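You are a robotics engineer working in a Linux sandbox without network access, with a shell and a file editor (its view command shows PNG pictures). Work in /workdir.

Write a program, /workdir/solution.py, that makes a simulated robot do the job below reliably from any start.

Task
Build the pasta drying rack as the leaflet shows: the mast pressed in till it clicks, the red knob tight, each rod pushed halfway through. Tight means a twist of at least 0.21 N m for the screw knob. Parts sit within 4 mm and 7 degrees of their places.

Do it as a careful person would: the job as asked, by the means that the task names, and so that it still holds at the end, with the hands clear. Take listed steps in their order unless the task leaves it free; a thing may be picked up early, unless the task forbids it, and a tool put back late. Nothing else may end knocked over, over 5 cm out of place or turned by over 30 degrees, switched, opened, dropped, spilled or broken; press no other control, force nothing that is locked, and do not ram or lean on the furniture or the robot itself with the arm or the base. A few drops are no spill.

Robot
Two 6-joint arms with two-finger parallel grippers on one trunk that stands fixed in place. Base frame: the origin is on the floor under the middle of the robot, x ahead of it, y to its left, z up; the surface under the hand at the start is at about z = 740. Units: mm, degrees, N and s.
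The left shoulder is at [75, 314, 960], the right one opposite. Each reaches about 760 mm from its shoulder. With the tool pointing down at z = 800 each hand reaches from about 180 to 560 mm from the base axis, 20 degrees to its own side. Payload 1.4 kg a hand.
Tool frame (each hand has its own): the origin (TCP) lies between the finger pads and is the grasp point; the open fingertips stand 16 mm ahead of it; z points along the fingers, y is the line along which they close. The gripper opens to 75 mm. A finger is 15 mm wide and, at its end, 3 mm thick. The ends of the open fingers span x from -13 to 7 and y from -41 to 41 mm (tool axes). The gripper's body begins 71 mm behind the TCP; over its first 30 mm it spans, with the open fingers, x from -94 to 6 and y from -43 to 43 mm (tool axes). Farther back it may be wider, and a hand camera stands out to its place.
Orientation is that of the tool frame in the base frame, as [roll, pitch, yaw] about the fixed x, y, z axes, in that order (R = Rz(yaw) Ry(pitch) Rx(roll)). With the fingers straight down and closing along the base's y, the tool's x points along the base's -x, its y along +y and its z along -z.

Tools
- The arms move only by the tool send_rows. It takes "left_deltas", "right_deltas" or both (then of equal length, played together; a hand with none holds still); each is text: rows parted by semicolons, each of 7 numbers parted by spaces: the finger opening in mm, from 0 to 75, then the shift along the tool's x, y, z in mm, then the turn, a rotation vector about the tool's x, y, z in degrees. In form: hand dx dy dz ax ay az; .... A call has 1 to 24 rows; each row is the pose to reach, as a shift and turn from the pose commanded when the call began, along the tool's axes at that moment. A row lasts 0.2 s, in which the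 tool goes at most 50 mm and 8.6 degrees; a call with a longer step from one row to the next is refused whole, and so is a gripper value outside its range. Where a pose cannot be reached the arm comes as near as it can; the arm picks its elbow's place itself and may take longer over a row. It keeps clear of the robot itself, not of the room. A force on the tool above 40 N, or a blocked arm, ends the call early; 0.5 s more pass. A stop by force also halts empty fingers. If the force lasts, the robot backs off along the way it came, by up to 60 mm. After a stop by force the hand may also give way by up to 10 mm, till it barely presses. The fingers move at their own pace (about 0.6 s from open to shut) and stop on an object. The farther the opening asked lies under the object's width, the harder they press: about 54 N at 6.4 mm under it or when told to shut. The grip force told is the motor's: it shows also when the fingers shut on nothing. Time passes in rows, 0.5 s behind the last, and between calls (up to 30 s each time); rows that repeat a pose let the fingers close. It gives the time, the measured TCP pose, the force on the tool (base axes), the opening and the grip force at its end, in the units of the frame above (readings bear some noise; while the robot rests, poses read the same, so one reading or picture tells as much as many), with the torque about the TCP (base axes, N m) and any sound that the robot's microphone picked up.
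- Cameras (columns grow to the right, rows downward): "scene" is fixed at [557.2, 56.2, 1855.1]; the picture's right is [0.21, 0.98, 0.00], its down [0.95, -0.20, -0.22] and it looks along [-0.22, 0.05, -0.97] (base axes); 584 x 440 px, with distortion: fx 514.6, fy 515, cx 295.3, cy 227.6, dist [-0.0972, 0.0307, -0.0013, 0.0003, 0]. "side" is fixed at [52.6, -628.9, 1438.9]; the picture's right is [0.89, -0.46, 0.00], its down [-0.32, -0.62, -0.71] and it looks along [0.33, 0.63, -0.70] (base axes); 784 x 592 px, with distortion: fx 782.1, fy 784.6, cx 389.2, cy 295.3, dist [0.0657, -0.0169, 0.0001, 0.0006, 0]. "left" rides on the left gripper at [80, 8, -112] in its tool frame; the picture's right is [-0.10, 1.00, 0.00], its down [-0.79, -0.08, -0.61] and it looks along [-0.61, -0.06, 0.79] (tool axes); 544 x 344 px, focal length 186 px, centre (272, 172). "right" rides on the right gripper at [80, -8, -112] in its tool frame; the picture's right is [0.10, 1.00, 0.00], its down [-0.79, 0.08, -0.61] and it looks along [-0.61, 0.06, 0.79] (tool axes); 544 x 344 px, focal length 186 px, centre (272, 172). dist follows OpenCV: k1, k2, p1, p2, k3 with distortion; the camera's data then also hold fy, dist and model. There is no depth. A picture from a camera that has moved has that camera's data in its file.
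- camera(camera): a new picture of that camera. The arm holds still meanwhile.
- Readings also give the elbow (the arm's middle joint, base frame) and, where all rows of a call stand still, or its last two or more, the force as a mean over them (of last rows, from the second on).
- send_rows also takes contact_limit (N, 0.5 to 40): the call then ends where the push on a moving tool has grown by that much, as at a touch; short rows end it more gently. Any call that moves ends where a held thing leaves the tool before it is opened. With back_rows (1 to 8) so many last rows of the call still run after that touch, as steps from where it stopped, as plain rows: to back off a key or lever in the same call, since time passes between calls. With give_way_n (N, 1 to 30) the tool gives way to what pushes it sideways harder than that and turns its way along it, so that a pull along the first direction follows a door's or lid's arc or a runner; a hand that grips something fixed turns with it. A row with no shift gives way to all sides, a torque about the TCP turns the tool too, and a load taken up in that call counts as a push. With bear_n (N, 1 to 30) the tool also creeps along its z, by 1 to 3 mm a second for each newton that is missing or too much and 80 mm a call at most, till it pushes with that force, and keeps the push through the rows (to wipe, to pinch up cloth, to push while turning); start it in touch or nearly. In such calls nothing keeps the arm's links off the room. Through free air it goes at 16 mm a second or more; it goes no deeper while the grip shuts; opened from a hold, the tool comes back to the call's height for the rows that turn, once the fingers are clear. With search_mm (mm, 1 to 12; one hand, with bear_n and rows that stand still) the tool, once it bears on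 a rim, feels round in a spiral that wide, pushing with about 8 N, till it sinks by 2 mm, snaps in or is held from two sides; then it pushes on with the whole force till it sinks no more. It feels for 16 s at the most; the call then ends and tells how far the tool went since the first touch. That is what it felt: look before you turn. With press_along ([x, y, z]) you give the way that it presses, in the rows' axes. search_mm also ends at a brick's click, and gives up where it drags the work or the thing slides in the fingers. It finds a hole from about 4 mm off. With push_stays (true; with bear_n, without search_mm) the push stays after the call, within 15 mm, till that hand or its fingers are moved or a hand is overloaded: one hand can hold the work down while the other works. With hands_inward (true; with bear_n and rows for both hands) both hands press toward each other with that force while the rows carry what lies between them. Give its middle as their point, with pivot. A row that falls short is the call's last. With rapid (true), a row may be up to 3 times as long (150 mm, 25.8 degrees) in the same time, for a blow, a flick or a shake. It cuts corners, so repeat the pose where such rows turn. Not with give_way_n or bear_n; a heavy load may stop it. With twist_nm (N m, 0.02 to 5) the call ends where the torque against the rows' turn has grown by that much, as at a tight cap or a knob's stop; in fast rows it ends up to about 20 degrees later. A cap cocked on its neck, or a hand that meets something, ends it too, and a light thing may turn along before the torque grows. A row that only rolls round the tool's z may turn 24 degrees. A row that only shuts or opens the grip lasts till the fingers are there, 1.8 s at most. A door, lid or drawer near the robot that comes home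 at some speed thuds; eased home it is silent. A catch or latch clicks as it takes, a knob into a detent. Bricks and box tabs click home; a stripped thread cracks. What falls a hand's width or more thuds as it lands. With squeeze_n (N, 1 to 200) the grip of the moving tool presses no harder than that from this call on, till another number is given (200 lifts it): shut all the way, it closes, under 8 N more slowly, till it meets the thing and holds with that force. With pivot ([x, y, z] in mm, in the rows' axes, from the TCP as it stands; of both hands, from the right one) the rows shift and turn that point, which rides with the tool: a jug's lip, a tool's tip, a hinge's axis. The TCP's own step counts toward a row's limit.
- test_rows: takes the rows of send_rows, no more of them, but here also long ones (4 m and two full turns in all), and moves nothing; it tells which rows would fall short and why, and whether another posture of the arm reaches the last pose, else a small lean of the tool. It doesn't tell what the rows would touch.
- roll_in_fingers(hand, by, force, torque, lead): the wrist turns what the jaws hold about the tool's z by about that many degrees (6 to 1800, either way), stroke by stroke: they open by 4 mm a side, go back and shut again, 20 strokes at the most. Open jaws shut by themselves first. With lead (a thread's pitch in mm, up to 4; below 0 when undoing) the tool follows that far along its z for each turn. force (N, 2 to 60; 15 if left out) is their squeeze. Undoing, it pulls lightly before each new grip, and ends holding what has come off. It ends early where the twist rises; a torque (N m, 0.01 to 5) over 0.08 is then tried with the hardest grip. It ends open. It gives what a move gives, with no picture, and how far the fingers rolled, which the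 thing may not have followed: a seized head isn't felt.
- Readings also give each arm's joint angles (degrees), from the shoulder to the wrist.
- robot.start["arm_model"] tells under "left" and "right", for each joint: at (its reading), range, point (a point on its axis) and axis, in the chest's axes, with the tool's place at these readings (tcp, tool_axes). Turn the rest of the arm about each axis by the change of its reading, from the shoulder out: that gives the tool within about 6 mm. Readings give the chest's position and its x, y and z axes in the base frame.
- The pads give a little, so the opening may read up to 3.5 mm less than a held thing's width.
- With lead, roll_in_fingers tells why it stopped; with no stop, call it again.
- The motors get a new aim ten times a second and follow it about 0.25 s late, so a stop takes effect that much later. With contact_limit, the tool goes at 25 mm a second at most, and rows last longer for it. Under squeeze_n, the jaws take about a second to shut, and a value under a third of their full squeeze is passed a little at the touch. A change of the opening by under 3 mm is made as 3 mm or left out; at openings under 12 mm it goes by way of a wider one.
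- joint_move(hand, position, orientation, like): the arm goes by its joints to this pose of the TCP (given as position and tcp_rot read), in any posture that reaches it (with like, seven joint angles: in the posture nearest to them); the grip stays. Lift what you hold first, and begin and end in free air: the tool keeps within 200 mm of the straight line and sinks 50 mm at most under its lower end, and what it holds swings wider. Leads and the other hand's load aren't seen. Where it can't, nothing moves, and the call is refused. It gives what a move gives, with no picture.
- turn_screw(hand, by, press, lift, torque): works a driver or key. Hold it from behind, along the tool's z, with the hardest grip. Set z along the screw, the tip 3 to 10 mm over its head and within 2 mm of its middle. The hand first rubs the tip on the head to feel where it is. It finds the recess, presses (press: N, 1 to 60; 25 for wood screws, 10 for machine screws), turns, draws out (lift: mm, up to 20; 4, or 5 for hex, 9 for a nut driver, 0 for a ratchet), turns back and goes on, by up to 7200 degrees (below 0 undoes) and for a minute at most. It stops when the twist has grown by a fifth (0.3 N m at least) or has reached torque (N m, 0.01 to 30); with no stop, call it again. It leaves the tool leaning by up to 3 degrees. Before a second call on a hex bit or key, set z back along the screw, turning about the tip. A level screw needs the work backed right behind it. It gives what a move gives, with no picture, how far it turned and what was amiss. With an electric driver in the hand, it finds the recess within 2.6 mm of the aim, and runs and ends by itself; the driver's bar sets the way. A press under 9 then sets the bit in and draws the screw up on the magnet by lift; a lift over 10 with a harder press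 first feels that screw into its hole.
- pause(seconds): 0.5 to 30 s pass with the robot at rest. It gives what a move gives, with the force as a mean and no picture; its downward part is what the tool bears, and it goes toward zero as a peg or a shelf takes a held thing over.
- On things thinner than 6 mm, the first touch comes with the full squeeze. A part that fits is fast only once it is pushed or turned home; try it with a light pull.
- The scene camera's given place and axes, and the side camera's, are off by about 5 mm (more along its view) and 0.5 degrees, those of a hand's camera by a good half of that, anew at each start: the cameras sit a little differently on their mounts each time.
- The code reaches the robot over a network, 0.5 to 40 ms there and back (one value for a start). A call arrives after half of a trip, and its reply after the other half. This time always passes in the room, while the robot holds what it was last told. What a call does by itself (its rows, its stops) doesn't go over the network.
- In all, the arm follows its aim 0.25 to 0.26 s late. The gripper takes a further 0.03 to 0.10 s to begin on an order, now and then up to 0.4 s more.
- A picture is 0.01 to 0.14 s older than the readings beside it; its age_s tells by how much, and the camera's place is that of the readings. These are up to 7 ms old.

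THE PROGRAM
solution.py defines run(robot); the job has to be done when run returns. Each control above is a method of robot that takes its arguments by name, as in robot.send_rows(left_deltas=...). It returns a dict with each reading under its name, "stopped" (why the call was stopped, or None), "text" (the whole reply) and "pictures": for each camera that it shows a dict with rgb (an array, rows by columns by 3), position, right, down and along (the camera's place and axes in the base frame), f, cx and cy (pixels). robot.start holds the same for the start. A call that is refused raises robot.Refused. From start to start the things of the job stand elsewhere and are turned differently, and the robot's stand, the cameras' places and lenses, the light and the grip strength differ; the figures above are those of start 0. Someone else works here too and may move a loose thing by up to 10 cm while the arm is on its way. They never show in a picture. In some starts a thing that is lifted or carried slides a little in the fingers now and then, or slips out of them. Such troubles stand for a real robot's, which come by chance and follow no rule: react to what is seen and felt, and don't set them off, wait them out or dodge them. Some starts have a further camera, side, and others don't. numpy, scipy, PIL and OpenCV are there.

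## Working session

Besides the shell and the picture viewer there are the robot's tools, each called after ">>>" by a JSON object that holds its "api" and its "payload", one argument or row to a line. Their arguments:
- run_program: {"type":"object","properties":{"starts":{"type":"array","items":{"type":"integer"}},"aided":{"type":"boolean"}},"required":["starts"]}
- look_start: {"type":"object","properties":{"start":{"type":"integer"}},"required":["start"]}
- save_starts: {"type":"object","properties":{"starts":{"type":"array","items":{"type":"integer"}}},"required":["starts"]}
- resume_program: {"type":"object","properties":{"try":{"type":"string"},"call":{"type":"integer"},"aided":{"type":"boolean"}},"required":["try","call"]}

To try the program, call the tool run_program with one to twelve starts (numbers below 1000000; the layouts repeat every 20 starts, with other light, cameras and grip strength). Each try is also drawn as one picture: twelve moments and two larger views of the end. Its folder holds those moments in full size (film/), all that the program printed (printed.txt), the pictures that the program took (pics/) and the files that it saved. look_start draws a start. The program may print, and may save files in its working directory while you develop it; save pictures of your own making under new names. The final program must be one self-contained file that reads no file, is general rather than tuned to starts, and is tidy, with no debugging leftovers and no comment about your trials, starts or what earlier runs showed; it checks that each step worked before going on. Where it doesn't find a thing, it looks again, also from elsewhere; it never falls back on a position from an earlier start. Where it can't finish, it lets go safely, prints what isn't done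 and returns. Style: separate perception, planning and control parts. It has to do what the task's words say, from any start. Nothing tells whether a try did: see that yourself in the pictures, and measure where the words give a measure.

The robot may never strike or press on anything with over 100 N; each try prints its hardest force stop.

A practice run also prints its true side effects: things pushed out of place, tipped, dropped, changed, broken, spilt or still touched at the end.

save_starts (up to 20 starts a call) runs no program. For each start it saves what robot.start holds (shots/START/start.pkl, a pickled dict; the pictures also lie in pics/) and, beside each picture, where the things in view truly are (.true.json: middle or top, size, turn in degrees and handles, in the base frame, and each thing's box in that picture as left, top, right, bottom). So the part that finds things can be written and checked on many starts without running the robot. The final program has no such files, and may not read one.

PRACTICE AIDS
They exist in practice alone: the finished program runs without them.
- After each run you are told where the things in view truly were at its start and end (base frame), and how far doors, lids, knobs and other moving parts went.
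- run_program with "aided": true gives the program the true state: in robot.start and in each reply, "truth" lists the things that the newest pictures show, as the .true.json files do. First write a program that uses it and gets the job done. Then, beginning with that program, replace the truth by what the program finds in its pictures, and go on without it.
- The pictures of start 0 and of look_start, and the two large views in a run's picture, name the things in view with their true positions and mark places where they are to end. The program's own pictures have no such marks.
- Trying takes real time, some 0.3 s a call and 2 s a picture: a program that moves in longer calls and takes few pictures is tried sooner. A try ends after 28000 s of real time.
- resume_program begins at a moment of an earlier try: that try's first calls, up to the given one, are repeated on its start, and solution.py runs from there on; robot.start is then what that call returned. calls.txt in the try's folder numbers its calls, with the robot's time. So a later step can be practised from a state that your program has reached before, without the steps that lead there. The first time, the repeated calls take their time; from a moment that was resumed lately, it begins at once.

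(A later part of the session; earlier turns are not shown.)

```bash
cd /workdir && cat src/f_*.py src/g_*.py
```

```text
# =====================================================================================
# Planning: clearances and paths
# =====================================================================================

FAR = 30.0
TRANSIT_MARGIN = 12.0


def load_balls(body, pose):
    """Balls round a body, which is at the pose in the tool frame."""
    balls = []
    for solid in body.shape.solids:
        half = np.ptp(solid.corners, axis=0) / 2
        way, radius = np.eye(3)[half.argmax()] * half.max(), np.hypot(*np.sort(half)[:2])
        count = int(np.clip(2 * half.max() / radius, 2, 22))
        ends = place(pose, [solid.middle - way * (1 - 1 / count), solid.middle + way * (1 - 1 / count)])
        balls.append(chain((*ends[0], radius), (*ends[1], radius), count))
    return np.vstack(balls)


def furniture(table):
    """The table, and a wall at each of its three far edges."""
    (front, right), (back, left) = table
    top = Shape(MAT).add_solid(box((front - 10, 2000), both(2000), (TABLE_Z - 200, TABLE_Z)))
    walls = Shape(MAT).add_solid(box((back - 10, 2000), both(2000), (0, 2000)))
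    walls.add_solid(box(both(2000), (-2000, right - 10), (0, 2000))).add_solid(box((front, 2000), (left + 30, 2000), (0, 930)))
    return [Body("table", np.eye(4), shape=top), Body("walls", np.eye(4), shape=walls)]


class Room:
    """What one arm has to keep clear of, as things stand at one moment."""

    def __init__(self, hand, bodies):
        self.hand, self.bodies, self.solids = hand, list(bodies), []
        for body in bodies:
            pose = body.pose
            back, grow = inverse(pose), 12.0 if body.kind in ("hand", "link") else 0.0
            self.solids += [(body, place(pose, solid.middle), solid.radius + grow, solid.planes @ back - (0, 0, 0, grow))
                            for solid in body.shape.solids]

    def without(self, bodies, also=()):
        return Room(self.hand, [body for body in self.bodies if body not in bodies] + list(also))

    def gap(self, balls):
        """The least gap between balls and all but the table."""
        return min(((planes[:, :3] @ balls[:, :3].T + planes[:, 3:]).max(0) - balls[:, 3]).min()
                   for body, _, _, planes in self.solids if body.kind != "table")

    def clearance(self, angles, opening, load=(), touch=(), floor=True):
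        """For each posture the least gap, less an allowance for the bulky parts.

        The load may meet what is in touch. Without floor, the fingertips and the load may meet the table.
        """
        angles = np.reshape(angles, (-1, 6))
        if len(angles) > 300:
            return np.concatenate([self.clearance(part, opening, load, touch, floor) for part in np.array_split(angles, 2)])
        middles, radii = arm_balls(self.hand, np.nan_to_num(angles), opening, load)
        number = np.arange(len(radii))
        first_link = len(radii) - sum(len(balls) for balls in LINK_BALLS.values())
        is_load, is_link = (number >= first_link - len(load)) & (number < first_link), number >= first_link
        upper_arm = is_link & (number < first_link + len(LINK_BALLS[1]))
        is_tip = (number < FINGER_BALLS) & (radii < 4.2)
        radii = radii + np.where(is_link, 8, np.where(is_load | (number < FINGER_BALLS), 0, 2))
        gaps, squares = np.full(middles.shape[:2], FAR), (middles ** 2).sum(-1)
        low, high = middles.min((0, 1)), middles.max((0, 1))
        for body, middle, radius, planes in self.solids:
            if np.linalg.norm(middle - np.clip(middle, low, high)) < radius + FAR + radii.max():
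                near = squares - 2 * middles @ middle + middle @ middle < (radius + radii + FAR) ** 2
                near[:, (is_load & (body in touch)) | (upper_arm & (body is STAND))] = False
                if body.kind == "table" and not floor:
                    near[:, is_load | is_tip] = False
                near = np.nonzero(near)
                gaps[near] = np.minimum(gaps[near], (planes[:, :3] @ middles[near].T + planes[:, 3:]).max(0) - radii[near[1]])
        far_out = is_load | ((number < first_link - len(load)) & (number >= first_link - len(load) - 3))
        for mine, own in ((far_out, is_link), ((number < first_link) & (number % 3 == 0), upper_arm)):
            between = np.linalg.norm(middles[:, mine, None] - middles[:, None, own], axis=-1) - radii[own]
            gaps[:, mine] = np.minimum(gaps[:, mine], between.min(-1) - radii[mine] + TRANSIT_MARGIN)
        return np.where(np.isnan(angles).any(1), -99.0, gaps.min(1))

    def path(self, start, goal, opening, load=(), margin=TRANSIT_MARGIN):
        """Postures from start to goal, between which the joints can go straight; None if none is found."""
        rng, nodes = np.random.default_rng(0), np.array([start, goal])
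        at_ends = self.clearance(nodes, opening, load) - 1

        def passable(i, j):
            length = travel(nodes[i], nodes[j])
            shares = np.linspace(0, 1, int(length / 10) + 2)
            needed = np.full(len(shares), margin)
            for node, way in ((i, shares), (j, 1 - shares)):
                if node < 2:
                    needed = np.minimum(needed, at_ends[node] + 0.1 * length * way)
            postures = nodes[i] + shares[:, None] * (nodes[j] - nodes[i])
            return all((self.clearance(postures[k::step], opening, load) >= needed[k::step]).all()
                       for k, step in ((len(shares) // 8, max(len(shares) // 4, 1)), (0, 1)))

        checked = {}
        for attempt in range(5):
            if attempt:
                fresh = self._detours(start, goal, attempt, rng)
                fresh = fresh[self.hand.leeway(fresh) > 3]
                nodes = np.vstack([nodes, fresh[self.clearance(fresh, opening, load) > margin + 2][:20]])
            costs = travel(nodes[:, None], nodes[None]) + 40
            for _ in range(60):
                for (i, j), free in checked.items():
                    costs[i, j] = costs[j, i] = costs[i, j] if free else 0
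                before, route = dijkstra(costs, indices=1, return_predecessors=True)[1], [0]
                while before[route[-1]] >= 0:
                    route.append(before[route[-1]])
                if route[-1] != 1:
                    break
                for pair in (tuple(sorted(pair)) for pair in itertools.pairwise(route)):
                    if pair not in checked:
                        checked[pair] = passable(*pair)
                    if not checked[pair]:
                        break
                else:
                    return nodes[route]
        return None

    def _detours(self, start, goal, attempt, rng):
        """Postures to go by: at first the ends lifted or drawn back, later chance ones."""
        if attempt > 1:
            around = start + rng.uniform(0, 1, (60, 1)).round() * (goal - start) * rng.uniform(0.6, 1, (60, 6))
            return around + rng.normal(size=(60, 6)) * (10, 12, 10, 14, 14, 18) * (attempt - 1) - (0, 10, 0, 0, 0, 0)
        ends = np.array([start, goal, (start + goal) / 2])
        poses = self.hand.pose_at(ends[:2])
        moved = [shift(0, 0, 70) @ poses, poses @ shift(0, 0, -70), shift(0, 0, 150) @ poses]
        return np.vstack([*map(self.hand.angles_for, moved), *(ends - (0, lean, bend, 0, 0, 0) for lean, bend in ((15, 5), (35, -10))),
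                          np.column_stack([ends[:, 0], np.tile(FOLDED[1:], (3, 1))])])


FOLDED = np.array([0, -50, 125, 55, 0, 0], float)


def travel(a, b):
    """About how far (mm) the farthest bit of the arm goes between two postures."""
    return np.linalg.norm((a - b) * (8, 8, 7, 5, 4, 3), axis=-1)


# =====================================================================================
# Planning: grips, and where a gripped part can be taken
# =====================================================================================

HOVER = 45.0
TILTS = np.array([-35, -25, -15, -5, 5, 15, 22, 29, 35, 40, 45, 50, 55])
HOPELESS = -50


def tool_axes(azimuth, tilt):
    """The tool pointing down, then leaning by tilt so that it points toward the azimuth."""
    return rot_z(azimuth) @ rot_y(180 - tilt)


def bearing(side, point):
    """The direction from a shoulder to a point."""
    return heading(point[:2] - SHOULDERS[side][:2, 3])


def stations(body):
    """Where a lying part may be gripped: (way along it from its middle, drawback)."""
    upright = abs(body.pose[2, 2]) > 0.7
    if body.kind == "mast":
        return [(z - MAST_LENGTH / 2, abs(z - 140) / 25) for z in (45, 75, 105, 130, 150)]
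    if body.kind == "rod":
        return [(s * sign, drawback) for s, drawback in ((0, 0), (45, 1), (56, 0), (105, 2), (116, 4)) for sign in (1, -1)][1:]
    if body.kind in BLOCK_LENGTH:
        end = BLOCK_LENGTH[body.kind] / 2
        return [(s * sign, s / 30) for s in sorted({0, 16, 26, 34, end - 8}) for sign in ((1, -1) if s else (1,))]
    return [(0, 0)] if upright or body.kind == "spacer" else [(1, 0)]


class Grips(collections.namedtuple("Grips", "poses widths worths")):
    """Tool poses in a part's frame, with the part's width between the fingers and what each grip is worth."""

    def only(self, chosen):
        return Grips(*(column[chosen] for column in self))

    def rated(self, merits):
        return Grips(self.poses, self.widths, self.worths + merits).only(self.worths + merits > HOPELESS)


def grips_from_above(body):
    """Ways to grip a lying part."""
    pose, size = body.pose, body.shape.size
    corners, upright = place(pose, body.shape.corners), abs(pose[2, 2]) > 0.7
    along = pose[:3, 0 if upright or body.kind in BLOCK_LENGTH else 2]
    step = 180 if not upright or body.kind in BLOCK_LENGTH else 90 if body.kind == "spacer" else 15
    top = corners[:, 2].max() - TABLE_Z
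    depth = {"rod": max(top - 15, 1.5), "collar": 1.3, "knob": 7.0}.get(body.kind, 3.5)
    rows = []
    for azimuth, (way, drawback), tilt in itertools.product(heading(along) + np.arange(0, 360, step), stations(body), TILTS):
        axes = tool_axes(azimuth, tilt)
        corner = np.clip(tilt / 4 - 1.5, -9, 6)
        sunk = -min(place(axes, [(6 - corner, 0, 0), (-9 - corner, 0, 0)])[:, 2])
        for height in (depth, top - 10) if tilt >= 50 and top - 10 > depth + 4 else (depth,):
            tip = np.r_[(body.middle + way * along)[:2], TABLE_Z + height + sunk]
            width = size[np.abs(axes[:3, 1] @ pose[:3, :3]).argmax()]
            rows.append((shift(*tip) @ axes @ shift(-corner, 0, -16), width, -drawback - 4 * (height > depth)))
    tools, widths, worths = map(np.array, zip(*rows))
    return Grips(inverse(pose) @ tools, widths, worths)


def open_width(width):
    return min(MAX_OPENING, width + (22 if width > 20 else 13))


class Destination:
    """Where a part is to go: for each variant, the poses that it passes, from hovering to seated.

    It has to be carried through the least of them; it may meet what is in touch.
    """

    def __init__(self, poses, touch=(), least=None, worths=None):
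        self.poses, self.touch = np.asarray(poses), list(touch)
        self.least = self.poses.shape[1] if least is None else least
        self.worths = np.zeros(len(self.poses)) if worths is None else np.asarray(worths)


Plan = collections.namedtuple("Plan", "score side grip width variant reached")


def best_of(plans):
    return max(filter(None, plans), default=None, key=lambda plan: plan.score)


def merit(leeway, clearance):
    """What the room left to the joints (degrees) and round the arm (mm) is worth."""
    worth = -20 * np.exp(-leeway / 6) - 16 * np.exp(-np.clip(clearance, 0, None) / 5)
    return np.where((leeway > 1.5) & (clearance > 0), worth, 2 * HOPELESS)


def merits_along(room, tools, opening):
    """For each row of tool poses, how well the empty hand can go through them."""
    angles = room.hand.angles_for(tools)
    leeway, clearance = room.hand.leeway(angles).min(1), np.full(len(tools), -1.0)
    if (leeway > 1.5).any():
        clearance[leeway > 1.5] = room.clearance(angles[leeway > 1.5], opening, floor=False).reshape(-1, tools.shape[1]).min(1)
    return merit(leeway, clearance)


def pick_merits(room, tools, widths):
    """For each tool pose, how well the arm can come down to it and lift a part."""
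    merits, widths = np.zeros(len(tools)), np.broadcast_to(widths, len(tools))
    for width in np.unique(widths):
        mine = tools[widths == width]
        merits[widths == width] = merits_along(room, np.stack([mine, shift(0, 0, HOVER) @ mine], 1), open_width(width))
    return merits


def best_delivery(room, body, grips, destination, batches=12):
    """The best pair of a grip and a variant of the destination. None if none will do."""
    hand, least = room.hand, destination.least
    angles = hand.angles_for(destination.poses[None] @ grips.poses[:, None, None]).reshape(-1, destination.poses.shape[1], 6)
    grip_of, variant_of = np.divmod(np.arange(len(angles)), len(destination.poses))
    leeway = np.minimum.accumulate(hand.leeway(angles), axis=1)
    worths = grips.worths[grip_of] + destination.worths[variant_of]
    hopes = merit(leeway[:, least - 1], FAR) + worths
    order = np.argsort(-hopes)
    best = Plan(1.8 * HOPELESS, *[None] * 5)
    for batch in np.split(order[:100 * batches], range(100, min(len(order), 100 * batches), 100)):
        batch = batch[hopes[batch] > best.score + 0.5]
        if not len(batch):
            break
        clearance = room.clearance(angles[batch, least - 1], grips.widths[grip_of[batch]].max() + 4, floor=False)
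        bounds = merit(leeway[batch, least - 1], clearance) + worths[batch]
        for k, bound in sorted(zip(batch, bounds), key=lambda pair: -pair[1])[:25]:
            if bound > best.score + 0.5:
                grip, width = grips.poses[grip_of[k]], grips.widths[grip_of[k]]
                clearance = room.clearance(angles[k], width + 4, load_balls(body, inverse(grip)), destination.touch, False)
                merits = merit(leeway[k], np.minimum.accumulate(clearance))[least - 1:]
                merits = merits - 3.0 * np.arange(len(merits))[::-1] + worths[k]
                if merits.max() > best.score:
                    best = Plan(merits.max(), hand.side, grip, width, variant_of[k], least + merits.argmax())
    return best if best.side else None


def best_plan(rooms, body, destination):
    """The best way, with either arm, to take a lying part to the destination in one go."""
    grips = grips_from_above(body)
    return best_of(best_delivery(room.without([body]), body, grips.rated(pick_merits(room, body.pose @ grips.poses, grips.widths)),
                                 destination) for room in rooms)


def free_spots(table, radius, bodies):
    """Places on the table where a part that reaches this far from its middle has some room."""
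    low, high = np.maximum(table[0] + radius + 25, (230, -500)), np.minimum(table[1] - radius - 25, (640, 560))
    spots = np.stack(np.meshgrid(*(np.arange(a, b, 40) for a, b in zip(low, high)), TABLE_Z + 8), -1).reshape(-1, 3)
    gaps = [solid.clearance(place(inverse(body.pose), spots)) for body in bodies if body.kind not in ("table", "walls")
            for solid in body.shape.solids]
    return spots[np.min(gaps, 0) > min(radius, 45) + 18]


def onward_offers(room, body, lie, spots, destination):
    """(worth, x, y, yaw) for each spot from which this arm can take the part to the destination."""
    sample = body.at(lie.at(0, 0, 0))
    grips = grips_from_above(sample)
    lens_heights = (sample.pose @ grips.poses @ (*tool_balls("left", 0)[-1, :3], 1))[:, 2] - TABLE_Z
    plan = best_delivery(room, sample, grips.rated(merit(90, lens_heights - 19)), destination)
    if not plan:
        return []
    azimuth = heading(-(sample.pose @ plan.grip)[:3, 0])
    options = [(*spot[:2], bearing(plan.side, spot) + off - azimuth) for spot in spots for off in (0, -30, 30)]
    merits = pick_merits(room, np.array([lie.at(*option) for option in options]) @ plan.grip, plan.width)
    best = merits.reshape(-1, 3).argmax(1) + 3 * np.arange(len(spots))
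    return [(merits[k] + plan.score, *options[k]) for k in best if merits[k] > HOPELESS]


def table_lie(kind):
    return next(lie for lie in LIES if lie.kind == kind and lie.lift == 0)


def staging(rooms, body, destination, table, keep_clear=()):
    """Places on the table for a part to wait: best those from which it can go to the destination, then those near them."""
    lie, rooms = table_lie(body.kind), [room.without([body], keep_clear) for room in rooms]
    spots = free_spots(table, lie.size[0] / 2, rooms[0].bodies)
    offers = [offer for room in rooms if destination and len(spots) for offer in onward_offers(room, body, lie, spots, destination)]
    if not (offers if destination else len(spots)):
        return None
    offers = sorted(offers, reverse=True)[:70]
    ideal = offers[0][1:3] if offers else (500, 300)
    distances = np.linalg.norm(spots[:, :2] - ideal, axis=1)
    offers += [(-36 * bool(offers) - distances[k] / 25, *spots[k, :2], bearing("left", spots[k]) + off)
               for k in np.argsort(distances)[::3] for off in np.arange(0, lie.period or 1, 60)]
    turns = np.arange(0, 360, lie.period or 90)
    rolls = [rot_z(roll) for roll in ((0, 90, 180, 270) if body.kind == "mast" else (0,))]
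    poses = np.array([lie.at(x, y, yaw + extra) @ roll for _, x, y, yaw in offers for extra in turns for roll in rolls])
    return Destination(np.stack([shift(0, 0, HOVER) @ poses, poses], 1),
                       worths=np.repeat([offer[0] for offer in offers], len(turns) * len(rolls)))


Drag = collections.namedtuple("Drag", "score side tool way")


def hooking_tools(side, body):
    """Poses at which the shut fingertips reach over a lying part and just behind it, with their azimuths and tilts."""
    corners, rows = place(body.pose, body.shape.corners), []
    rim = ConvexHull(corners[:, :2]).equations
    for off, tilt, roll in itertools.product((0, -25, 25), (0, 20, 35, 45, 55, 60, 65), (0, -45, 45, -85, 85)):
        azimuth = bearing(side, body.middle) + off
        ahead = rot_z(azimuth)[:2, 0]
        edge = np.min(-(rim[:, :2] @ body.middle[:2] + rim[:, 2]) / np.maximum(rim[:, :2] @ ahead, 1e-6))
        tip = np.r_[body.middle[:2] + ahead * (edge + 7 + 8 * (tilt < 30)), max(corners[:, 2].max() - 7, TABLE_Z + 8)]
        rows.append((shift(*tip) @ tool_axes(azimuth, tilt) @ rot_z(roll) @ shift(0, 0, -16), azimuth, tilt))
    return map(np.array, zip(*rows))


def best_drag(rooms, body, table):
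    """The best way to draw a part that can't be gripped to where it can."""
    drags, others = [], [room.without([body]) for room in rooms]
    grips = grips_from_above(body)
    for room in others:
        tools, azimuths, tilts = hooking_tools(room.hand.side, body)
        for azimuth, length in itertools.product(np.unique(azimuths), (60, 110)):
            way, mine = -length * rot_z(azimuth)[:3, 0], azimuths == azimuth
            end = shift(*way) @ body.pose
            corners = place(end, body.shape.corners)[:, :2]
            if (corners < table[0] + 20).any() or (corners > table[1] - 20).any():
                continue
            steps = [shift(0, 0, HOVER), shift(), shift(*way / 2), shift(*way), shift(*way + HOVER * EZ)]
            merits = merits_along(room, np.stack([step @ tools[mine] for step in steps], 1), 0) - tilts[mine] / 10
            balls = np.vstack([load_balls(body, shift(*way * share) @ body.pose) for share in (0.25, 0.5, 0.75, 1)])
            if merits.max() > HOPELESS:
                gain = max(pick_merits(one, end @ grips.poses, grips.widths).max() for one in others)
                score = merits.max() + max(gain, -40) - length / 50 - 25 * (room.gap(balls) < 2)
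                drags.append(Drag(score, room.hand.side, tools[mine][merits.argmax()], way))
    return best_of(drags)


def viewpoints(room, mount, target, way, count=36):
    """Postures from which the hand's camera looks at the target from all sorts of sides, the likelier ones first."""
    hand = room.hand
    axes = np.array([tool_axes(azimuth, tilt) @ rot_z(roll) for azimuth in range(0, 360, 15) for tilt in range(0, 106, 15)
                     for roll in (-80, -40, 0, 40, 80)])
    spots = np.array([(15, 0, 60), (25, 0, 100), (20, 0, 160), (35, 75, 30), (35, -75, 30), (20, 100, 80), (20, -100, 80)])
    angles = hand.angles_for(shift(*target) @ axes[:, None] @ np.array([shift(*-spot) for spot in spots])).reshape(-1, 6)
    angles = np.vstack([hand.angles, angles[hand.leeway(angles) > 6]])
    cameras = hand.pose_at(angles) @ mount
    local, rays = (inverse(cameras) @ (*target, 1))[:, :3], target - cameras[:, :3, 3]
    costs = 2 * np.log(np.linalg.norm(rays, axis=1)) - 0.5 * unit(rays) @ way + 0.3 * np.abs(local[:, :2] / local[:, 2:]).max(1)
    costs += np.minimum(travel(angles, hand.angles), 300) / 1000 + np.exp(-hand.leeway(angles) / 6)
    order = np.argsort(costs)
    order = order[(np.abs(local[order, :2]) < local[order, 2:] * (1.0, 0.62)).all(1)][:1200]
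    order = order[room.clearance(angles[order], hand.opening) > TRANSIT_MARGIN + 3] if len(order) else order
    sides = np.round(unit(rays[order]) * 3.5)
    firsts = np.sort(np.unique(sides, axis=0, return_index=True)[1])
    return angles[np.union1d(order[firsts][:count], order[order == 0])]


# =====================================================================================
# Planning: the rack
# =====================================================================================

STACK = ["short block", "spacer", "medium block", "spacer", "long block", "collar", "knob"]
SEATS = SHOULDER + np.cumsum([0] + [SHAPES[kind].size[2] for kind in STACK[:-1]])
FIRST_STROKE = 70.0


class Socket(Destination):
    """A destination on or in a base part, which the part first meets this deep before it is home."""

    def __init__(self, base, depth, poses, touch, least=None):
        super().__init__(poses, touch, least)
        self.base, self.depth = base, depth


def flipped(kind):
    """The part upside down in the same room."""
    return shift(0, 0, SHAPES[kind].size[2]) @ rot_x(180)


def into_foot(foot):
    heights = FOOT_HEIGHT + np.array([35, 5, -TENON])
    return Socket(foot, TENON, [[foot.pose @ shift(0, 0, z) @ rot_z(yaw) for z in heights] for yaw in range(0, 360, 90)], [foot])


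def onto_mast(mast, level, yaws, touch):
    """Down the mast to a seat. The last stretch may be left to the part's weight if the hand has no room for it."""
    kind, seat = STACK[level], SEATS[level]
    depth = (MAST_LENGTH if seat >= SHAFT_TOP else SHAFT_TOP) - seat
    if kind == "knob":
        steps = [shift(0, 0, MAST_LENGTH + 22), shift(0, 0, seat), shift(0, 0, seat) @ rot_z(-FIRST_STROKE)]
        return Socket(mast, depth, [[mast.pose @ step @ rot_z(yaw) for step in steps] for yaw in yaws], touch)
    last = np.arange(min(45, (SHAFT_TOP - seat - 26) // 15 * 15), 0, -15)
    heights = np.r_[MAST_LENGTH + 22, MAST_LENGTH, max(seat, SHAFT_TOP - 26), seat + last, seat]
    poses = [[mast.pose @ shift(0, 0, z) @ rot_z(yaw) @ flip for z in heights] for yaw in yaws for flip in (shift(), flipped(kind))]
    return Socket(mast, depth, poses, touch, 4)


def rod_hole(block, end):
    """The frame of a rod hole's middle, with z through it."""
    return block.pose @ shift(end * (BLOCK_LENGTH[block.kind] / 2 - ROD_HOLE_INSET), 0, BLOCK_HEIGHT / 2) @ rot_x(90)


def through_block(block, end, touch):
    """A rod goes halfway through the hole, from either side, either end first and rolled any way."""
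    ways = np.array([-ROD_LENGTH - 18 - 25, -ROD_LENGTH, -0.75 * ROD_LENGTH, -ROD_LENGTH / 2])
    poses = [[rod_hole(block, end) @ rot_x(side) @ rot_z(roll) @ shift(0, 0, way) @ flip for way in ways]
             for side in (0, 180) for roll in range(0, 360, 15) for flip in (shift(), flipped("rod"))]
    return Socket(block, ROD_LENGTH / 2 + 18, poses, touch)


class Joint:
    """A part's straight way home, which rides on the base part. Places on it are told by the way that is left."""

    def __init__(self, part, socket, plan):
        poses = inverse(socket.base.pose) @ socket.poses[plan.variant]
        self.part, self.base, self.depth, self.start = part, socket.base, socket.depth, poses[0]
        span = (poses[-1] - poses[0])[:3, 3]
        self.length, self.local_way = np.linalg.norm(span), unit(span)
        self.stop = (poses[-1] - poses[plan.reached - 1])[:3, 3] @ self.local_way
        self.nose = EZ * part.shape.size[2] * (self.start[:3, 2] @ span > 0)

    @property
    def way(self):
        return self.base.pose[:3, :3] @ self.local_way

    def pose(self, left):
        return self.base.pose @ shift(*self.local_way * (self.length - left)) @ self.start

    def tool(self, left):
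        return self.pose(left) @ inverse(self.part.offset)

    @property
    def left(self):
        return (place(self.pose(0), self.nose) - place(self.part.pose, self.nose)) @ self.way

    @property
    def miss(self):
        """How the part's nose lies off the way, along and about the part's axes."""
        return difference(inverse(self.pose(self.left) @ shift(*self.nose)) @ self.part.pose @ shift(*self.nose), shift())


def foot_sweep(start, end):
    return [Body("foot", blend(start, end, share)) for share in np.linspace(0, 1, 12)]


def in_the_way(sweep, bodies, margin=14.0):
    """Those of the bodies that the foot would come too near to."""
    def gap(body):
        balls = load_balls(body, body.pose)
        return min((foot.shape.solids[0].clearance(place(inverse(foot.pose), balls[:, :3])) - balls[:, 3]).min() for foot in sweep)
    return [body for body in bodies if gap(body) < margin]


def work_places(foot, table, loose, fixed):
    """Poses for the foot at which the left arm reaches blocks that lie both ways, and the right arm the rods: best first."""
    options = []
    for x, y, side in itertools.product(range(330, 500, 20), range(-20, 121, 20), (0, 1)):
        yaw = wrapped(bearing("left", np.array([x, y])) + 45 - heading(foot.pose[:3, 0]), 90)
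        yaw -= side * 90 * np.sign(yaw)
        pose = shift(x, y, TABLE_Z) @ rot_z(heading(foot.pose[:3, 0]) + yaw)
        if abs(yaw) < 56 and place(pose, foot.shape.corners)[:, 0].min() > table[0, 0] + 12:
            reach = np.linalg.norm(pose[:2, 3] - SHOULDERS["left"][:2, 3])
            cost = ((reach - 405) / 30) ** 2 + ((y - 25) / 45) ** 2 + np.linalg.norm(pose[:3, 3] - foot.pose[:3, 3]) / 150
            options.append((cost + abs(yaw) / 60, pose))
    options.sort(key=lambda option: option[0])
    rated = []
    for cost, pose in options[:50]:
        sweep = foot_sweep(foot.pose, pose)
        if not in_the_way(sweep[3:], fixed, 6):
            rated.append((cost + sum(1.5 + 4 * (part.kind == "rod") for part in in_the_way(sweep[3:], loose)), pose))
    return [pose for _, pose in sorted(rated, key=lambda option: option[0])]


def best_slide(rooms, rack, goal):
    """The best grip on the standing mast by which to slide the rack till the foot is at the goal: a plan in the foot's frame."""
    foot, plans = rack[0], []
    options = list(itertools.product(range(0, 360, 90), (70, 78, 86, 95, -60, -70, -80, -90), (90, 110, 130, 150)))
    grips = np.array([shift(0, 0, z) @ tool_axes(azimuth, tilt) @ shift(0, 0, -3) for azimuth, tilt, z in options])
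    for room, ends in itertools.product(rooms, [[blend(foot.pose, goal, share) for share in (0.33, 0.67, 1)]]):
        near = np.stack([foot.pose @ grips, foot.pose @ grips @ shift(0, 0, -HOVER)], 1)
        far = np.stack([pose @ grips for pose in ends] + [goal @ grips @ shift(0, 0, -HOVER)], 1)
        merits = merits_along(room, near, open_width(28)) + merits_along(room.without(rack), far, open_width(28))
        merits -= np.array(options)[:, 2] / 20
        plans.append(merits.max() > HOPELESS and Plan(merits.max(), room.hand.side, grips[merits.argmax()], 28, 0, 0))
    return best_of(plans)


def knob_stroke(room, knob):
    """Tool poses, in order, for the longest stroke that tightens the knob. Empty if there is none."""
    upright, best = shift(*place(knob.pose, (0, 0, 15))), []
    azimuths = bearing(room.hand.side, knob.middle) + np.arange(75, -76, -5)
    for tilt in (30, 35, 40, 45, 50, 55, 60):
        tools = np.array([upright @ tool_axes(azimuth, tilt) @ shift(0, 0, -8) for azimuth in azimuths])
        good = merits_along(room, np.stack([tools, shift(0, 0, 6) @ tools], 1), open_width(32)) > -9
        runs = [list(run) for fit, run in itertools.groupby(range(len(tools)), good.__getitem__) if fit]
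        longest = max(runs, key=len, default=[])
        if len(longest) > len(best) + 1:
            best = tools[longest]
    return best
```

```bash
cd /workdir && cat src/h_*.py src/i_*.py src/j_*.py
```

```text
# =====================================================================================
# Control: the robot, its soft arms and its cameras
# =====================================================================================

class Setback(Exception):
    """A step didn't go as planned; it may be tried afresh."""


class Slipped(Setback):
    """The held part has left the fingers."""


def read_pose(readings, side):
    pose = shift(*readings[side + "_position"])
    pose[:3, :3] = Rotation.from_euler("xyz", readings[side + "_tcp_rot"], degrees=True).as_matrix()
    return pose


def read_motors(readings, side):
    """The motors' angles, from their own readings and that of the tool's pose, since both are rounded."""
    read, sign = readings[side + "_joint angles"], -1 if side == "left" else 1
    motors = np.array([sign * read[0], read[1], read[3], read[4], sign * (read[5] - 90), sign * read[6]])
    poses, weights = SHOULDERS[side] @ links(motors), np.repeat((0.4, 0.9), 3)
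    effect = weights[:, None] * joint_effects(poses, poses[6, :3, 3])
    return motors + np.linalg.solve(effect.T @ effect + np.eye(6), effect.T @ (weights * difference(read_pose(readings, side), poses[6])))


class Friction:
    """Learns how far each motor trails its aim: by a bias, and by a drag against the way that it goes."""

    def __init__(self):
        self.surplus, self.covariance = np.zeros((6, 2)), np.tile(np.diag([0.25, 0.2]) ** 2, (6, 1, 1))

    def lag(self, motors, ways):
        usual = JOINT_FRICTION + LOAD_FRICTION * np.abs(weight_torques(motors))
        return self.surplus[:, 0] + ways * (usual + self.surplus[:, 1])

    def forget(self, travel):
        kept = np.exp(-travel / 70)
        self.surplus *= kept
        self.covariance = self.covariance * kept ** 2 + Friction().covariance * (1 - kept ** 2 + 0.02)

    def learn(self, motors, ways, lag):
        """Takes in the lag of the joints that have just gone their ways (1 or -1; 0 for the others)."""
        rows = np.column_stack([np.abs(ways), ways])
        spread = np.einsum("jab,jb->ja", self.covariance, rows)
        gain = spread / ((spread * rows).sum(1, keepdims=True) + 0.15 ** 2)
        self.surplus += gain * np.clip(lag - self.lag(motors, ways), -0.7, 0.7)[:, None]
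        self.covariance -= gain[:, :, None] * spread[:, None]


class Arm:
    """Moves one arm in true joint angles. Its aims lead the motors by their friction and by the push that is wanted."""

    STEP_SCATTER = np.array([0.1, 0.2, 0.2, 0.15, 0.12, 0.15])

    def __init__(self, rig, side):
        self.rig, self.side, self.hand, self.friction = rig, side, Hand(side), Friction()
        rig.estimator.add(self.hand.parent, (6, 4, 4, 0.5, 0.7, 0.3))
        rig.estimator.add(self.hand, Hand.ERROR_SIGMA)
        self.hand.set_motors(read_motors(rig.readings, side))
        self.aim, self.ways = self.hand.motors, np.zeros(6)
        mount = inverse(read_pose(rig.readings, side)) @ given_pose(rig.readings["pictures"][side])
        self.camera = rig.estimator.add(Frame(mount, self.hand), (1.8, 1.8, 2.2, 0.3, 0.3, 0.3))
        self.opening, self.width, self.held, self.lifted = MAX_OPENING, MAX_OPENING, None, False

    @property
    def lag(self):
        return self.aim - self.hand.motors

    def take_readings(self, readings):
        motors = read_motors(readings, self.side)
        moved = np.abs(motors - self.hand.motors)
        self.hand.trail = np.where(moved > 0.15, -np.sign(self.aim - motors), self.hand.trail)
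        lag, band = self.aim - motors - self.carrying(self.hand.angles), 1.3 * self.friction.lag(motors, np.array([[-1], [1]]))
        self.hand.strain = JOINT_STIFFNESS * (np.clip(lag, band[0] - 0.2, band[1] + 0.2) + motors - self.aim)
        if moved.max() > 0.12:
            self.rig.estimator.fade(self.hand, moved.max())
            self.friction.forget(moved[1:].max())
        self.hand.set_motors(motors)
        self.hand.opening = readings[self.side + "_grip_width"]

    def send(self, aims, **options):
        """Sends the motors through the aims, one a row, with rows put in where a step is too long."""
        aims = np.vstack([self.aim, np.clip(aims, JOINT_RANGES[:, 0] + 0.3, JOINT_RANGES[:, 1] - 0.5)])
        aims[1:, 2] = np.maximum(aims[1:, 2], STRAIGHT_ELBOW)
        counts = np.ceil(self._strides(aims) / 1.15 + 1e-6).astype(int)
        aims = np.vstack([np.linspace(a, b, count + 1)[1:] for a, b, count in zip(aims, aims[1:], counts)])
        for chunk in np.array_split(aims, -(-len(aims) // 24)):
            local = inverse(links(self.aim)[6]) @ links(chunk)[:, 6]
            rows = np.hstack([local[:, :3, 3], Rotation.from_matrix(local[:, :3, :3]).as_rotvec(degrees=True)])
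            text = ";".join(f"{self.opening:.1f} " + " ".join(f"{value:.4f}" for value in row) for row in rows)
            self.aim = chunk[-1]
            reply = self.rig.call("send_rows", **{self.side + "_deltas": text}, **options)
            if reply["stopped"]:
                self.anchor()
                raise (Slipped if self.held and self.hand.opening < self.width - 6 else Setback)(str(reply["stopped"]))
        return reply

    def _strides(self, postures):
        """The steps between postures, as shares of a brisk row."""
        poses = links(postures)[:, 6]
        local = inverse(poses[:-1]) @ poses[1:]
        return np.max([np.linalg.norm(local[:, :3, 3], axis=1) / 40, np.abs(np.diff(postures, axis=0)).max(1) / 9,
                       np.degrees(Rotation.from_matrix(local[:, :3, :3]).magnitude()) / 7], axis=0)

    def anchor(self):
        """Makes the aim known again, after the robot has changed it."""
        self.aim, self.ways = self.hand.motors, np.zeros(6)
        self.take_readings(self.rig.readings)

    def lead(self, angles, force=(0, 0, 0), point=(0, 0, 0), torque=(0, 0, 0)):
        """How far the aims must lead for the tool to exert a force (N) at a point (tool frame) and a torque (N m)."""
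        jacobian = self.hand.jacobian(angles, place(self.hand.pose_at(angles), point))
        return (np.degrees(jacobian[:3]).T @ force / 1000 + jacobian[3:].T @ torque) / JOINT_STIFFNESS

    def pushing(self, force, point=(0, 0, 0), torque=(0, 0, 0)):
        return functools.partial(self.lead, force=np.asarray(force, float), point=point, torque=np.asarray(torque, float))

    def carrying(self, angles):
        """The lead that bears the load's weight."""
        if not self.held or not self.lifted:
            return np.zeros(6)
        return self.lead(angles, EZ * WEIGHTS[self.held.kind], place(self.held.offset, self.held.shape.middle))

    def aim_for(self, angles, ways, push=None):
        """The aim that takes the joints, going their ways, to true angles. push(angles) gives the lead for a push."""
        motors = self.hand.motors + self.hand.motors_for(angles) - self.hand.motors_for(self.hand.angles)
        return motors + self.friction.lag(motors, ways) + self.carrying(angles) + (push(angles) if push else 0)

    def follow(self, waypoints, pace=1.0, push=None, rest=1, free=True, **options):
        """Goes through true joint angles, easing in and out. If it goes free of all touch, it learns the friction."""
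        hand, waypoints = self.hand, np.vstack([self.hand.angles, waypoints])
        if np.isnan(waypoints).any():
            raise Setback("out of reach")
        fine = np.vstack([waypoints[:1]] + [np.linspace(a, b, 9)[1:] for a, b in itertools.pairwise(waypoints)])
        along = np.r_[0, np.cumsum(self._strides(fine) + 1e-9)]
        count = int(np.ceil(along[-1] / pace + min(2.0, 4 * along[-1] / pace)))
        speeds = np.minimum(np.minimum(np.arange(count) + 0.7, np.arange(count)[::-1] + 0.5), 2.2)
        angles = np.column_stack([np.interp(np.cumsum(speeds) / speeds.sum() * along[-1], along, joint) for joint in fine.T])
        aims, start, self.ways = [], hand.motors, 0.7 * self.ways
        for before, after in itertools.pairwise([hand.angles, *angles]):
            self.ways = np.clip(self.ways + (after - before) / 0.08, -1, 1)
            aims.append(self.aim_for(after, self.ways, push))
        wanted = aims[-1] - self.friction.lag(hand.motors_for(angles[-1]), self.ways) - self.carrying(angles[-1])  # dev
        reply = self.send(aims + aims[-1:] * rest, **options)
        if free and not push:
            ways = np.trunc(self.ways)
            slid = (ways * (hand.motors - start) > 0.1) | (np.abs(hand.motors - start) > 3)
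            stuck = ways * (self.lag - self.carrying(hand.angles) - self.friction.lag(hand.motors, ways)) > 0
            self.friction.learn(hand.motors, ways * (slid | stuck), self.lag - self.carrying(hand.angles))
        trace(self, start, wanted, free and not push)  # dev
        return reply

    def line(self, pose, pace=0.5, **options):
        """Takes the tool straight to a pose."""
        start = self.hand.pose
        miss = difference(pose, start)
        count = int(max(np.linalg.norm(miss[:3]) / 12, np.linalg.norm(miss[3:]) / 4)) + 1
        return self.follow(self.hand.angles_for(np.array([blend(start, pose, (k + 1) / count) for k in range(count)])), pace, **options)

    def trim(self, pose, point, tolerances, axes=None, tries=4):
        """Brings a point of the tool to where it is when the tool has the pose, by the finer joints where they can.

        The tolerances are along and about the axes. Tells whether they were met.
        """
        weights = np.kron(np.eye(2), np.eye(3) if axes is None else axes[:3, :3].T) / np.asarray(tolerances, float)[:, None]
        for attempt in range(tries + 1):
            miss = weights @ difference(pose @ shift(*point), self.hand.pose @ shift(*point))
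            note('    trim', attempt, miss * tolerances, level=2)  # dev
            if np.abs(miss).max() < 1 or attempt == tries:
                break
            effect = weights @ self.hand.jacobian(self.hand.angles, place(self.hand.pose, point))
            options = []
            for used in np.array(list(itertools.product((0, 1), repeat=6))[1:]):
                change = np.linalg.solve(effect.T @ effect * np.outer(used, used) + 0.1 * np.eye(6), used * (effect.T @ miss))
                scatter = (effect ** 2).sum(0) @ (used * self.STEP_SCATTER ** 2)
                options.append((((effect @ change - miss) ** 2).sum() + 0.1 * change @ change + 0.6 * scatter, change))
            self.follow([self.hand.angles + min(options, key=lambda option: option[0])[1]], rest=0)
        return np.abs(miss).max() < 1

    def slacken(self):
        """Sets the aims so that the arm pushes on nothing."""
        self.ways = np.zeros(6)
        self.send([self.aim_for(self.hand.angles, self.ways)])

    def set_opening(self, opening, **options):
        self.opening = opening
        self.send([self.aim] * 2, **options)


class Rig:
    """The robot with all that is known of its arms and cameras."""

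    def __init__(self, robot):
        self.robot, self.readings, self.estimator = robot, dict(robot.start), Estimator()
        self.arms = {side: Arm(self, side) for side in SHOULDERS}
        self.cameras, self.casts, self.heard = {}, {}, ""
        for name in ("scene", *self.arms):
            data = robot.start["pictures"][name]
            self.casts[name] = colour_cast(data["rgb"])
            self.cameras[name] = (self.arms[name].camera if name in self.arms
                                  else self.estimator.add(Frame(given_pose(data)), (4, 4, 8, 0.45, 0.45, 0.45)))

    def other(self, arm):
        return self.arms["left" if arm.side == "right" else "right"]

    def call(self, name, **arguments):
        reply = getattr(self.robot, name)(**arguments)
        self.readings.update(reply)
        self.heard += str(reply.get("heard", ""))
        for arm in self.arms.values():
            arm.take_readings(self.readings)
        return reply

    def picture(self, name, data=None):
        data = data or self.robot.camera(camera=name)["pictures"][name]
        picture = Picture(self.cameras[name], data, self.casts[name])
        picture.screens = [STAND] + [body for arm in self.arms.values() for body in arm_bodies(arm.hand)]
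        return picture


# =====================================================================================
# Perception: keeping track of the table and of the parts
# =====================================================================================

class Bench:
    """What is known of the table and the parts, kept up to date from pictures."""

    def __init__(self, rig):
        self.rig, self.estimator = rig, rig.estimator
        self.table = self.leaflet = self.rest = None
        self.parts, self.lies, self.astray = [], {}, set()

    @property
    def fittings(self):
        return [body for body in (self.leaflet, self.rest) if body]

    @property
    def missing(self):
        """The kinds of the parts whose places aren't known."""
        known = collections.Counter(part.kind for part in self.parts if part not in self.astray)
        return list((collections.Counter(KIT) - known).elements())

    def loose(self, kind):
        return [part for part in self.lies if part.kind == kind and part not in self.astray]

    def room(self, arm, without=(), other_arm=True, also=()):
        bodies = [part for part in self.parts if part is not arm.held and part not in without]
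        bodies += [STAND, *furniture(self.table), *self.fittings, *also]
        if other_arm:
            bodies += arm_bodies(self.rig.other(arm).hand)
        return Room(arm.hand, bodies)

    def lay(self, part, lie, pose, sigma=LYING_SIGMA):
        """From now on the part lies on the table, at about the pose."""
        middle, axes = place(pose, part.shape.middle), pose[:3, :3] @ lie.pose[:3, :3].T
        pose = lie.at(*middle[:2], heading(axes[:, 0]))
        self.estimator.restart(part, pose, sigma, axes=shift(*middle))
        self.lies[part] = lie
        self.astray.discard(part)

    def lose(self, part):
        """The part is not where it was thought to be. It stays there as an obstacle till it is found."""
        self.estimator.hand_over(part, None)
        self.lies.pop(part, None)
        self.astray.add(part)

    def observe(self, *names, pictures=None, unsure=()):
        """Takes pictures and fits all that is known to them, first the bodies that are unsure. Gives their edges."""
        pictures = pictures or [self.rig.picture(name) for name in names]
        estimator, memory = self.estimator, self.estimator.remember()
        while True:
            bodies = [part for part in self.parts if part not in self.astray]
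            if not bodies:
                return []
            others, gone = bodies + self.fittings[:1], 0.0
            for picture in pictures:
                swing = np.sqrt(np.trace(estimator.doubt(picture.camera, bodies[0])[3:, 3:]))
                if picture.camera.parent and swing > 1.2 and not picture.camera.rides_on(bodies[0]):
                    gone += estimator.scatter(picture, bodies, others, (7, 4, 2.5, 1.5), caution=0.001)
            if unsure:
                gone += estimator.scatter(pictures[0], list(unsure), others)
            found = estimator.fit(pictures, bodies, others, gone=gone)
            for edges in found:  # dev
                show(edges, estimator)  # dev
            poor = [edges for edges in found if len(edges) and edges.support()[0] < 0.45]
            strays = {part for edges in found if edges not in poor for part in self.lies
                      if part in bodies and edges.support(part)[0] < 0.4 and edges.support(part)[1] >= 16
                      and edges.size(part) > 12}
            if not poor and not strays:
                return found
            note('poor', len(poor), 'strays', [p.kind for p in strays])  # dev
            estimator.recall(memory)
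            pictures = [edges.picture for edges in found if edges not in poor]
            for part in strays:
                self.lose(part)
            memory = estimator.remember()
            if not pictures:
                return []

    def search(self, picture, window=WHOLE_TABLE, any_lie=False):
        """Looks for the missing parts in a picture, and fits those that it finds."""
        known = [part for part in self.parts if part not in self.astray] + self.fittings
        fresh = []
        for body, lie in find_parts(picture, self.missing, known, window, any_lie):
            part = min((part for part in self.astray if part.kind == body.kind), default=body,
                       key=lambda part: np.linalg.norm(part.middle - body.middle))
            if part is body:
                self.parts.append(part)
            self.lay(part, lie, body.pose, LYING_SIGMA * (3, 3, 1, 1, 1, 1))
            fresh.append(part)
            note('found', part.kind, part.middle, lie.usual)  # dev
        if fresh:
            show(self.estimator.fit([picture], fresh, known + fresh, (3, 2))[0], self.estimator)  # dev only
            self.estimator.fit([picture], fresh, known + fresh, (3, 2))  # final only
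        rods = [rod for rod in self.loose("rod") if self.lies[rod].usual]
        if len(rods) == KIT.count("rod"):
            middle = np.mean([rod.middle for rod in rods], axis=0)
            self.rest = Body("rod rest", shift(*middle[:2], TABLE_Z) @ rot_z(heading(rods[0].pose[:3, 2]) + 90))

    def map_table(self, picture):
        """Notes the table's edges and the leaflet."""
        view = TopView(picture, [])
        span = view.table_span()
        if span is not None:
            self.table = span if self.table is None else np.array([np.minimum(self.table[0], span[0]),
                                                                   np.maximum(self.table[1], span[1])])
            self.leaflet = view.leaflet(self.table) or self.leaflet


# =====================================================================================
# Control: moving about, looking round and handling parts
# =====================================================================================

SURVEY = ((340, 330, 10, -12), (360, 120, -50, 5), (450, 230, 15, 18), (270, 200, -80, -10), (300, 470, 20, -20),
          (260, 60, -20, -25), (480, 400, 0, 20), (450, 60, -20, 25))
GRIPPED_SIGMA = np.array([1.0, 0.3, 1.0, 0.4, 1.5, 0.4])
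SLID_SIGMA = np.array([4, 0.1, 4, 0.2, 6, 0.2])


def sees(edges, body, least=10):
    """Whether some picture shows the body where it is thought to be."""
    return any(share > 0.6 and count >= least for share, count in (one.support(body) for one in edges))


class Worker:
    """The skills that all the steps share."""

    def __init__(self, robot):
        self.rig = Rig(robot)
        self.bench, self.estimator, self.arms = Bench(self.rig), self.rig.estimator, list(self.rig.arms.values())

    def load(self, arm):
        return load_balls(arm.held, arm.held.offset) if arm.held else ()

    def go(self, arm, angles, opening=None):
        """Takes the arm to a posture by a clear path; the other arm makes way if it has to."""
        if np.isnan(angles).any():
            raise Setback("out of reach")
        if travel(angles, arm.hand.angles) < 15 and opening in (None, arm.opening):
            return
        widest, other = max(arm.hand.opening, opening or 0), self.rig.other(arm)
        for last in (False, True):
            room = self.bench.room(arm)
            alone = self.bench.room(arm, other_arm=False).clearance(angles, widest, self.load(arm), floor=False)
            blocked = room.clearance(angles, widest, self.load(arm), floor=False) < np.minimum(alone, TRANSIT_MARGIN) - 0.5
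            path = None if blocked and not last else room.path(arm.hand.angles, angles, widest, self.load(arm))
            if path is not None:
                arm.opening = opening or arm.opening
                return arm.follow(path[1:], 0.8 if arm.held else 1.0)
            if last or other.held or self.parked(other):
                raise Setback("no clear path")
            self.park(other)

    def parked(self, arm):
        return np.abs(arm.hand.angles - FOLDED)[1:4].max() < 6

    def park(self, arm):
        """Folds the arm up where it hides least of the table from the scene camera."""
        room, outward = self.bench.room(arm), 1 if arm.side == "left" else -1
        spots = np.stack(np.meshgrid(*np.linspace(*self.bench.table, 16).T, TABLE_Z), -1).reshape(-1, 3)
        eye, options = self.rig.cameras["scene"].pose[:3, 3], []
        for swing in range(0, 91, 15):
            angles = FOLDED + (outward * swing, 0, 0, 0, 0, 0)
            if room.clearance(angles, arm.hand.opening, self.load(arm)) > TRANSIT_MARGIN + 3:
                options.append((hidden(eye, spots, arm_bodies(arm.hand, angles), 15).sum() + swing / 40, swing, angles))
        for *_, angles in sorted(options):
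            path = room.path(arm.hand.angles, angles, arm.hand.opening, self.load(arm))
            if path is not None:
                return arm.follow(path[1:])
        raise Setback("no clear path to fold the arm")

    def look_round(self, first=False):
        """Looks for the missing parts: with the fixed cameras, then with the hands' from more and more places."""
        bench, fixed = self.bench, [name for name in self.rig.cameras if name not in self.rig.arms]
        for arm in self.arms:
            if not self.parked(arm):
                self.park(arm)
        for name in fixed:
            picture = self.rig.picture(name)
            if first and name == "scene":
                bench.map_table(picture)
            bench.observe(pictures=[picture])
            bench.search(picture, any_lie=not first)
        for arm, mirror in zip(self.arms, (1, -1)):
            for number, (x, y, azimuth, tilt) in enumerate(SURVEY):
                if not bench.missing and not (first and number < 3):
                    break
                angles = arm.hand.angles_for(shift(x, mirror * y, TABLE_Z + 170) @ tool_axes(mirror * azimuth, tilt))
                if arm.hand.leeway(angles) > 4 and bench.room(arm).clearance(angles, MAX_OPENING) > 20:
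                    self.go(arm, angles)
                    for edges in bench.observe(arm.side):
                        if bench.missing and edges.support()[1] > 100:
                            bench.search(edges.picture, any_lie=not first)
            if not self.parked(arm):
                self.park(arm)

    def survey(self):
        picture = self.rig.picture("scene", self.rig.robot.start["pictures"]["scene"])
        self.bench.map_table(picture)
        if self.bench.table is None:
            raise Setback("the table doesn't show")
        self.look_round(first=True)

    def confirm(self, arm, part):
        """Looks at a lying part from close by. Tells whether it is still there; if not, seeks it round about."""
        before, middle = part.pose, part.middle
        self.estimator.loosen(part, (2.5, 2.5, 0, 0, 0, 3), shift(*middle))
        picture = self.rig.picture(arm.side)
        edges = self.bench.observe(pictures=[picture], unsure=[part])
        if not sees(edges, part):
            self.bench.lose(part)
        if self.bench.astray:
            self.bench.search(picture, (middle[:2] - 260, middle[:2] + 260), any_lie=True)
        miss = difference(part.pose @ shift(*part.shape.middle), before @ shift(*part.shape.middle))
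        return part in self.bench.lies and np.linalg.norm(miss[:3]) < 10 and np.linalg.norm(miss[3:]) < 10

    def take(self, part, plan):
        """Grips a lying part as planned and lifts it."""
        arm = self.rig.arms[plan.side]
        hand, above = arm.hand, shift(0, 0, HOVER)
        self.go(arm, hand.angles_for(above @ part.pose @ plan.grip), open_width(plan.width))
        if not self.confirm(arm, part):
            raise Setback(f"the {part.kind} has been moved")
        tool = part.pose @ plan.grip
        arm.line(shift(0, 0, 18 + part.shape.size.min() / 2) @ tool, 0.7)
        arm.line(shift(0, 0, 2) @ tool, 0.35)
        arm.trim(tool, (0, 0, 12), (1.2, 1.2, 0.8, 2, 2, 2), tries=3)
        note('at grip', difference(hand.pose, tool))  # dev
        if np.linalg.norm(difference(hand.pose, tool)[:3]) > 5:
            arm.line(above @ hand.pose)
            raise Setback(f"the fingers didn't get round the {part.kind}")
        arm.set_opening(0)
        note('grip width', hand.opening, plan.width)  # dev
        if not -5 < hand.opening - plan.width < 2.5:
            arm.set_opening(min(MAX_OPENING, max(open_width(plan.width), hand.opening + 12)))
            arm.line(above @ hand.pose)
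            raise Setback(f"the fingers missed the {part.kind}")
        self.hold(arm, part)
        arm.line(above @ hand.pose)
        self.inspect(arm)
        return arm

    def hold(self, arm, part):
        """From now on the part rides on the hand, squared and centred by the fingers."""
        arm.held, arm.width = part, arm.hand.opening
        self.bench.lies.pop(part, None)
        self.estimator.hand_over(part, arm.hand)
        middle = place(part.offset, part.shape.middle)
        self.estimator.loosen(part, (0.7, 4, 0.7, 3, 1, 3), arm.hand.pose)
        across = part.offset[:3, np.abs(part.offset[1, :3]).argmax()]
        if part.kind in ("collar", "knob", "rod") and abs(part.offset[1, 2]) < 0.7:
            across = unit(EY - part.offset[:3, 2] * part.offset[1, 2])
        squared = turn(np.degrees(cross(across, EY) * np.sign(across[1]))) @ part.offset
        squared[1, 3] -= place(squared, part.shape.middle)[1]
        self.estimator.assume(part, arm.hand.pose @ squared, (99, 0.6, 99, 0.8, 99, 0.8), arm.hand, arm.hand.pose)

    def inspect(self, arm, *watchers):
        """Measures how the held part sits in the fingers. Gives the edges."""
        part = arm.held
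        self.estimator.loosen(part, GRIPPED_SIGMA, arm.hand.pose)
        before = part.offset
        pictures = [self.rig.picture(one.side) for one in (arm, *watchers)]
        memory = self.estimator.remember()
        edges = self.bench.observe(pictures=pictures)
        if min([one.support(part)[0] for one in edges if one.support(part)[1] >= 10], default=0) < 0.75:
            note('slid?')  # dev
            self.estimator.recall(memory)
            self.estimator.loosen(part, SLID_SIGMA, arm.hand.pose)
            edges = self.bench.observe(pictures=pictures, unsure=[part])
        note('in hand', difference(part.offset, before), [one.support(part) for one in edges])  # dev
        if not sees(edges, part):
            raise Setback(f"the {part.kind} doesn't show in the fingers")
        return edges

    def let_go(self, arm, parent=None):
        """Opens the fingers; the part stays where it is."""
        part, arm.held = arm.held, None
        arm.slacken()
        self.estimator.hand_over(part, parent)
        arm.set_opening(min(MAX_OPENING, arm.width + 14))

    def watch(self, arm, target, way, things, postures):
        """Brings the other hand's camera to where it sees the target, clear of the arm in these postures."""
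        watcher = self.rig.other(arm)
        sweep = [body for angles in postures for body in arm_bodies(arm.hand, angles, arm.hand.opening + 14)]
        room = self.bench.room(watcher, also=sweep)
        eye = (arm.hand.pose_at(postures[0]) @ arm.camera.offset)[:3, 3]
        angles = viewpoint(room, watcher.camera.offset, target, way, things, eye)
        path = None if angles is None else self.bench.room(watcher).path(watcher.hand.angles, angles, watcher.hand.opening)
        if path is None:
            note('no viewpoint')  # dev
            if not self.parked(watcher):
                self.park(watcher)
            return ()
        if travel(angles, watcher.hand.angles) > 1:
            watcher.follow(path[1:])
        return (watcher,)
```

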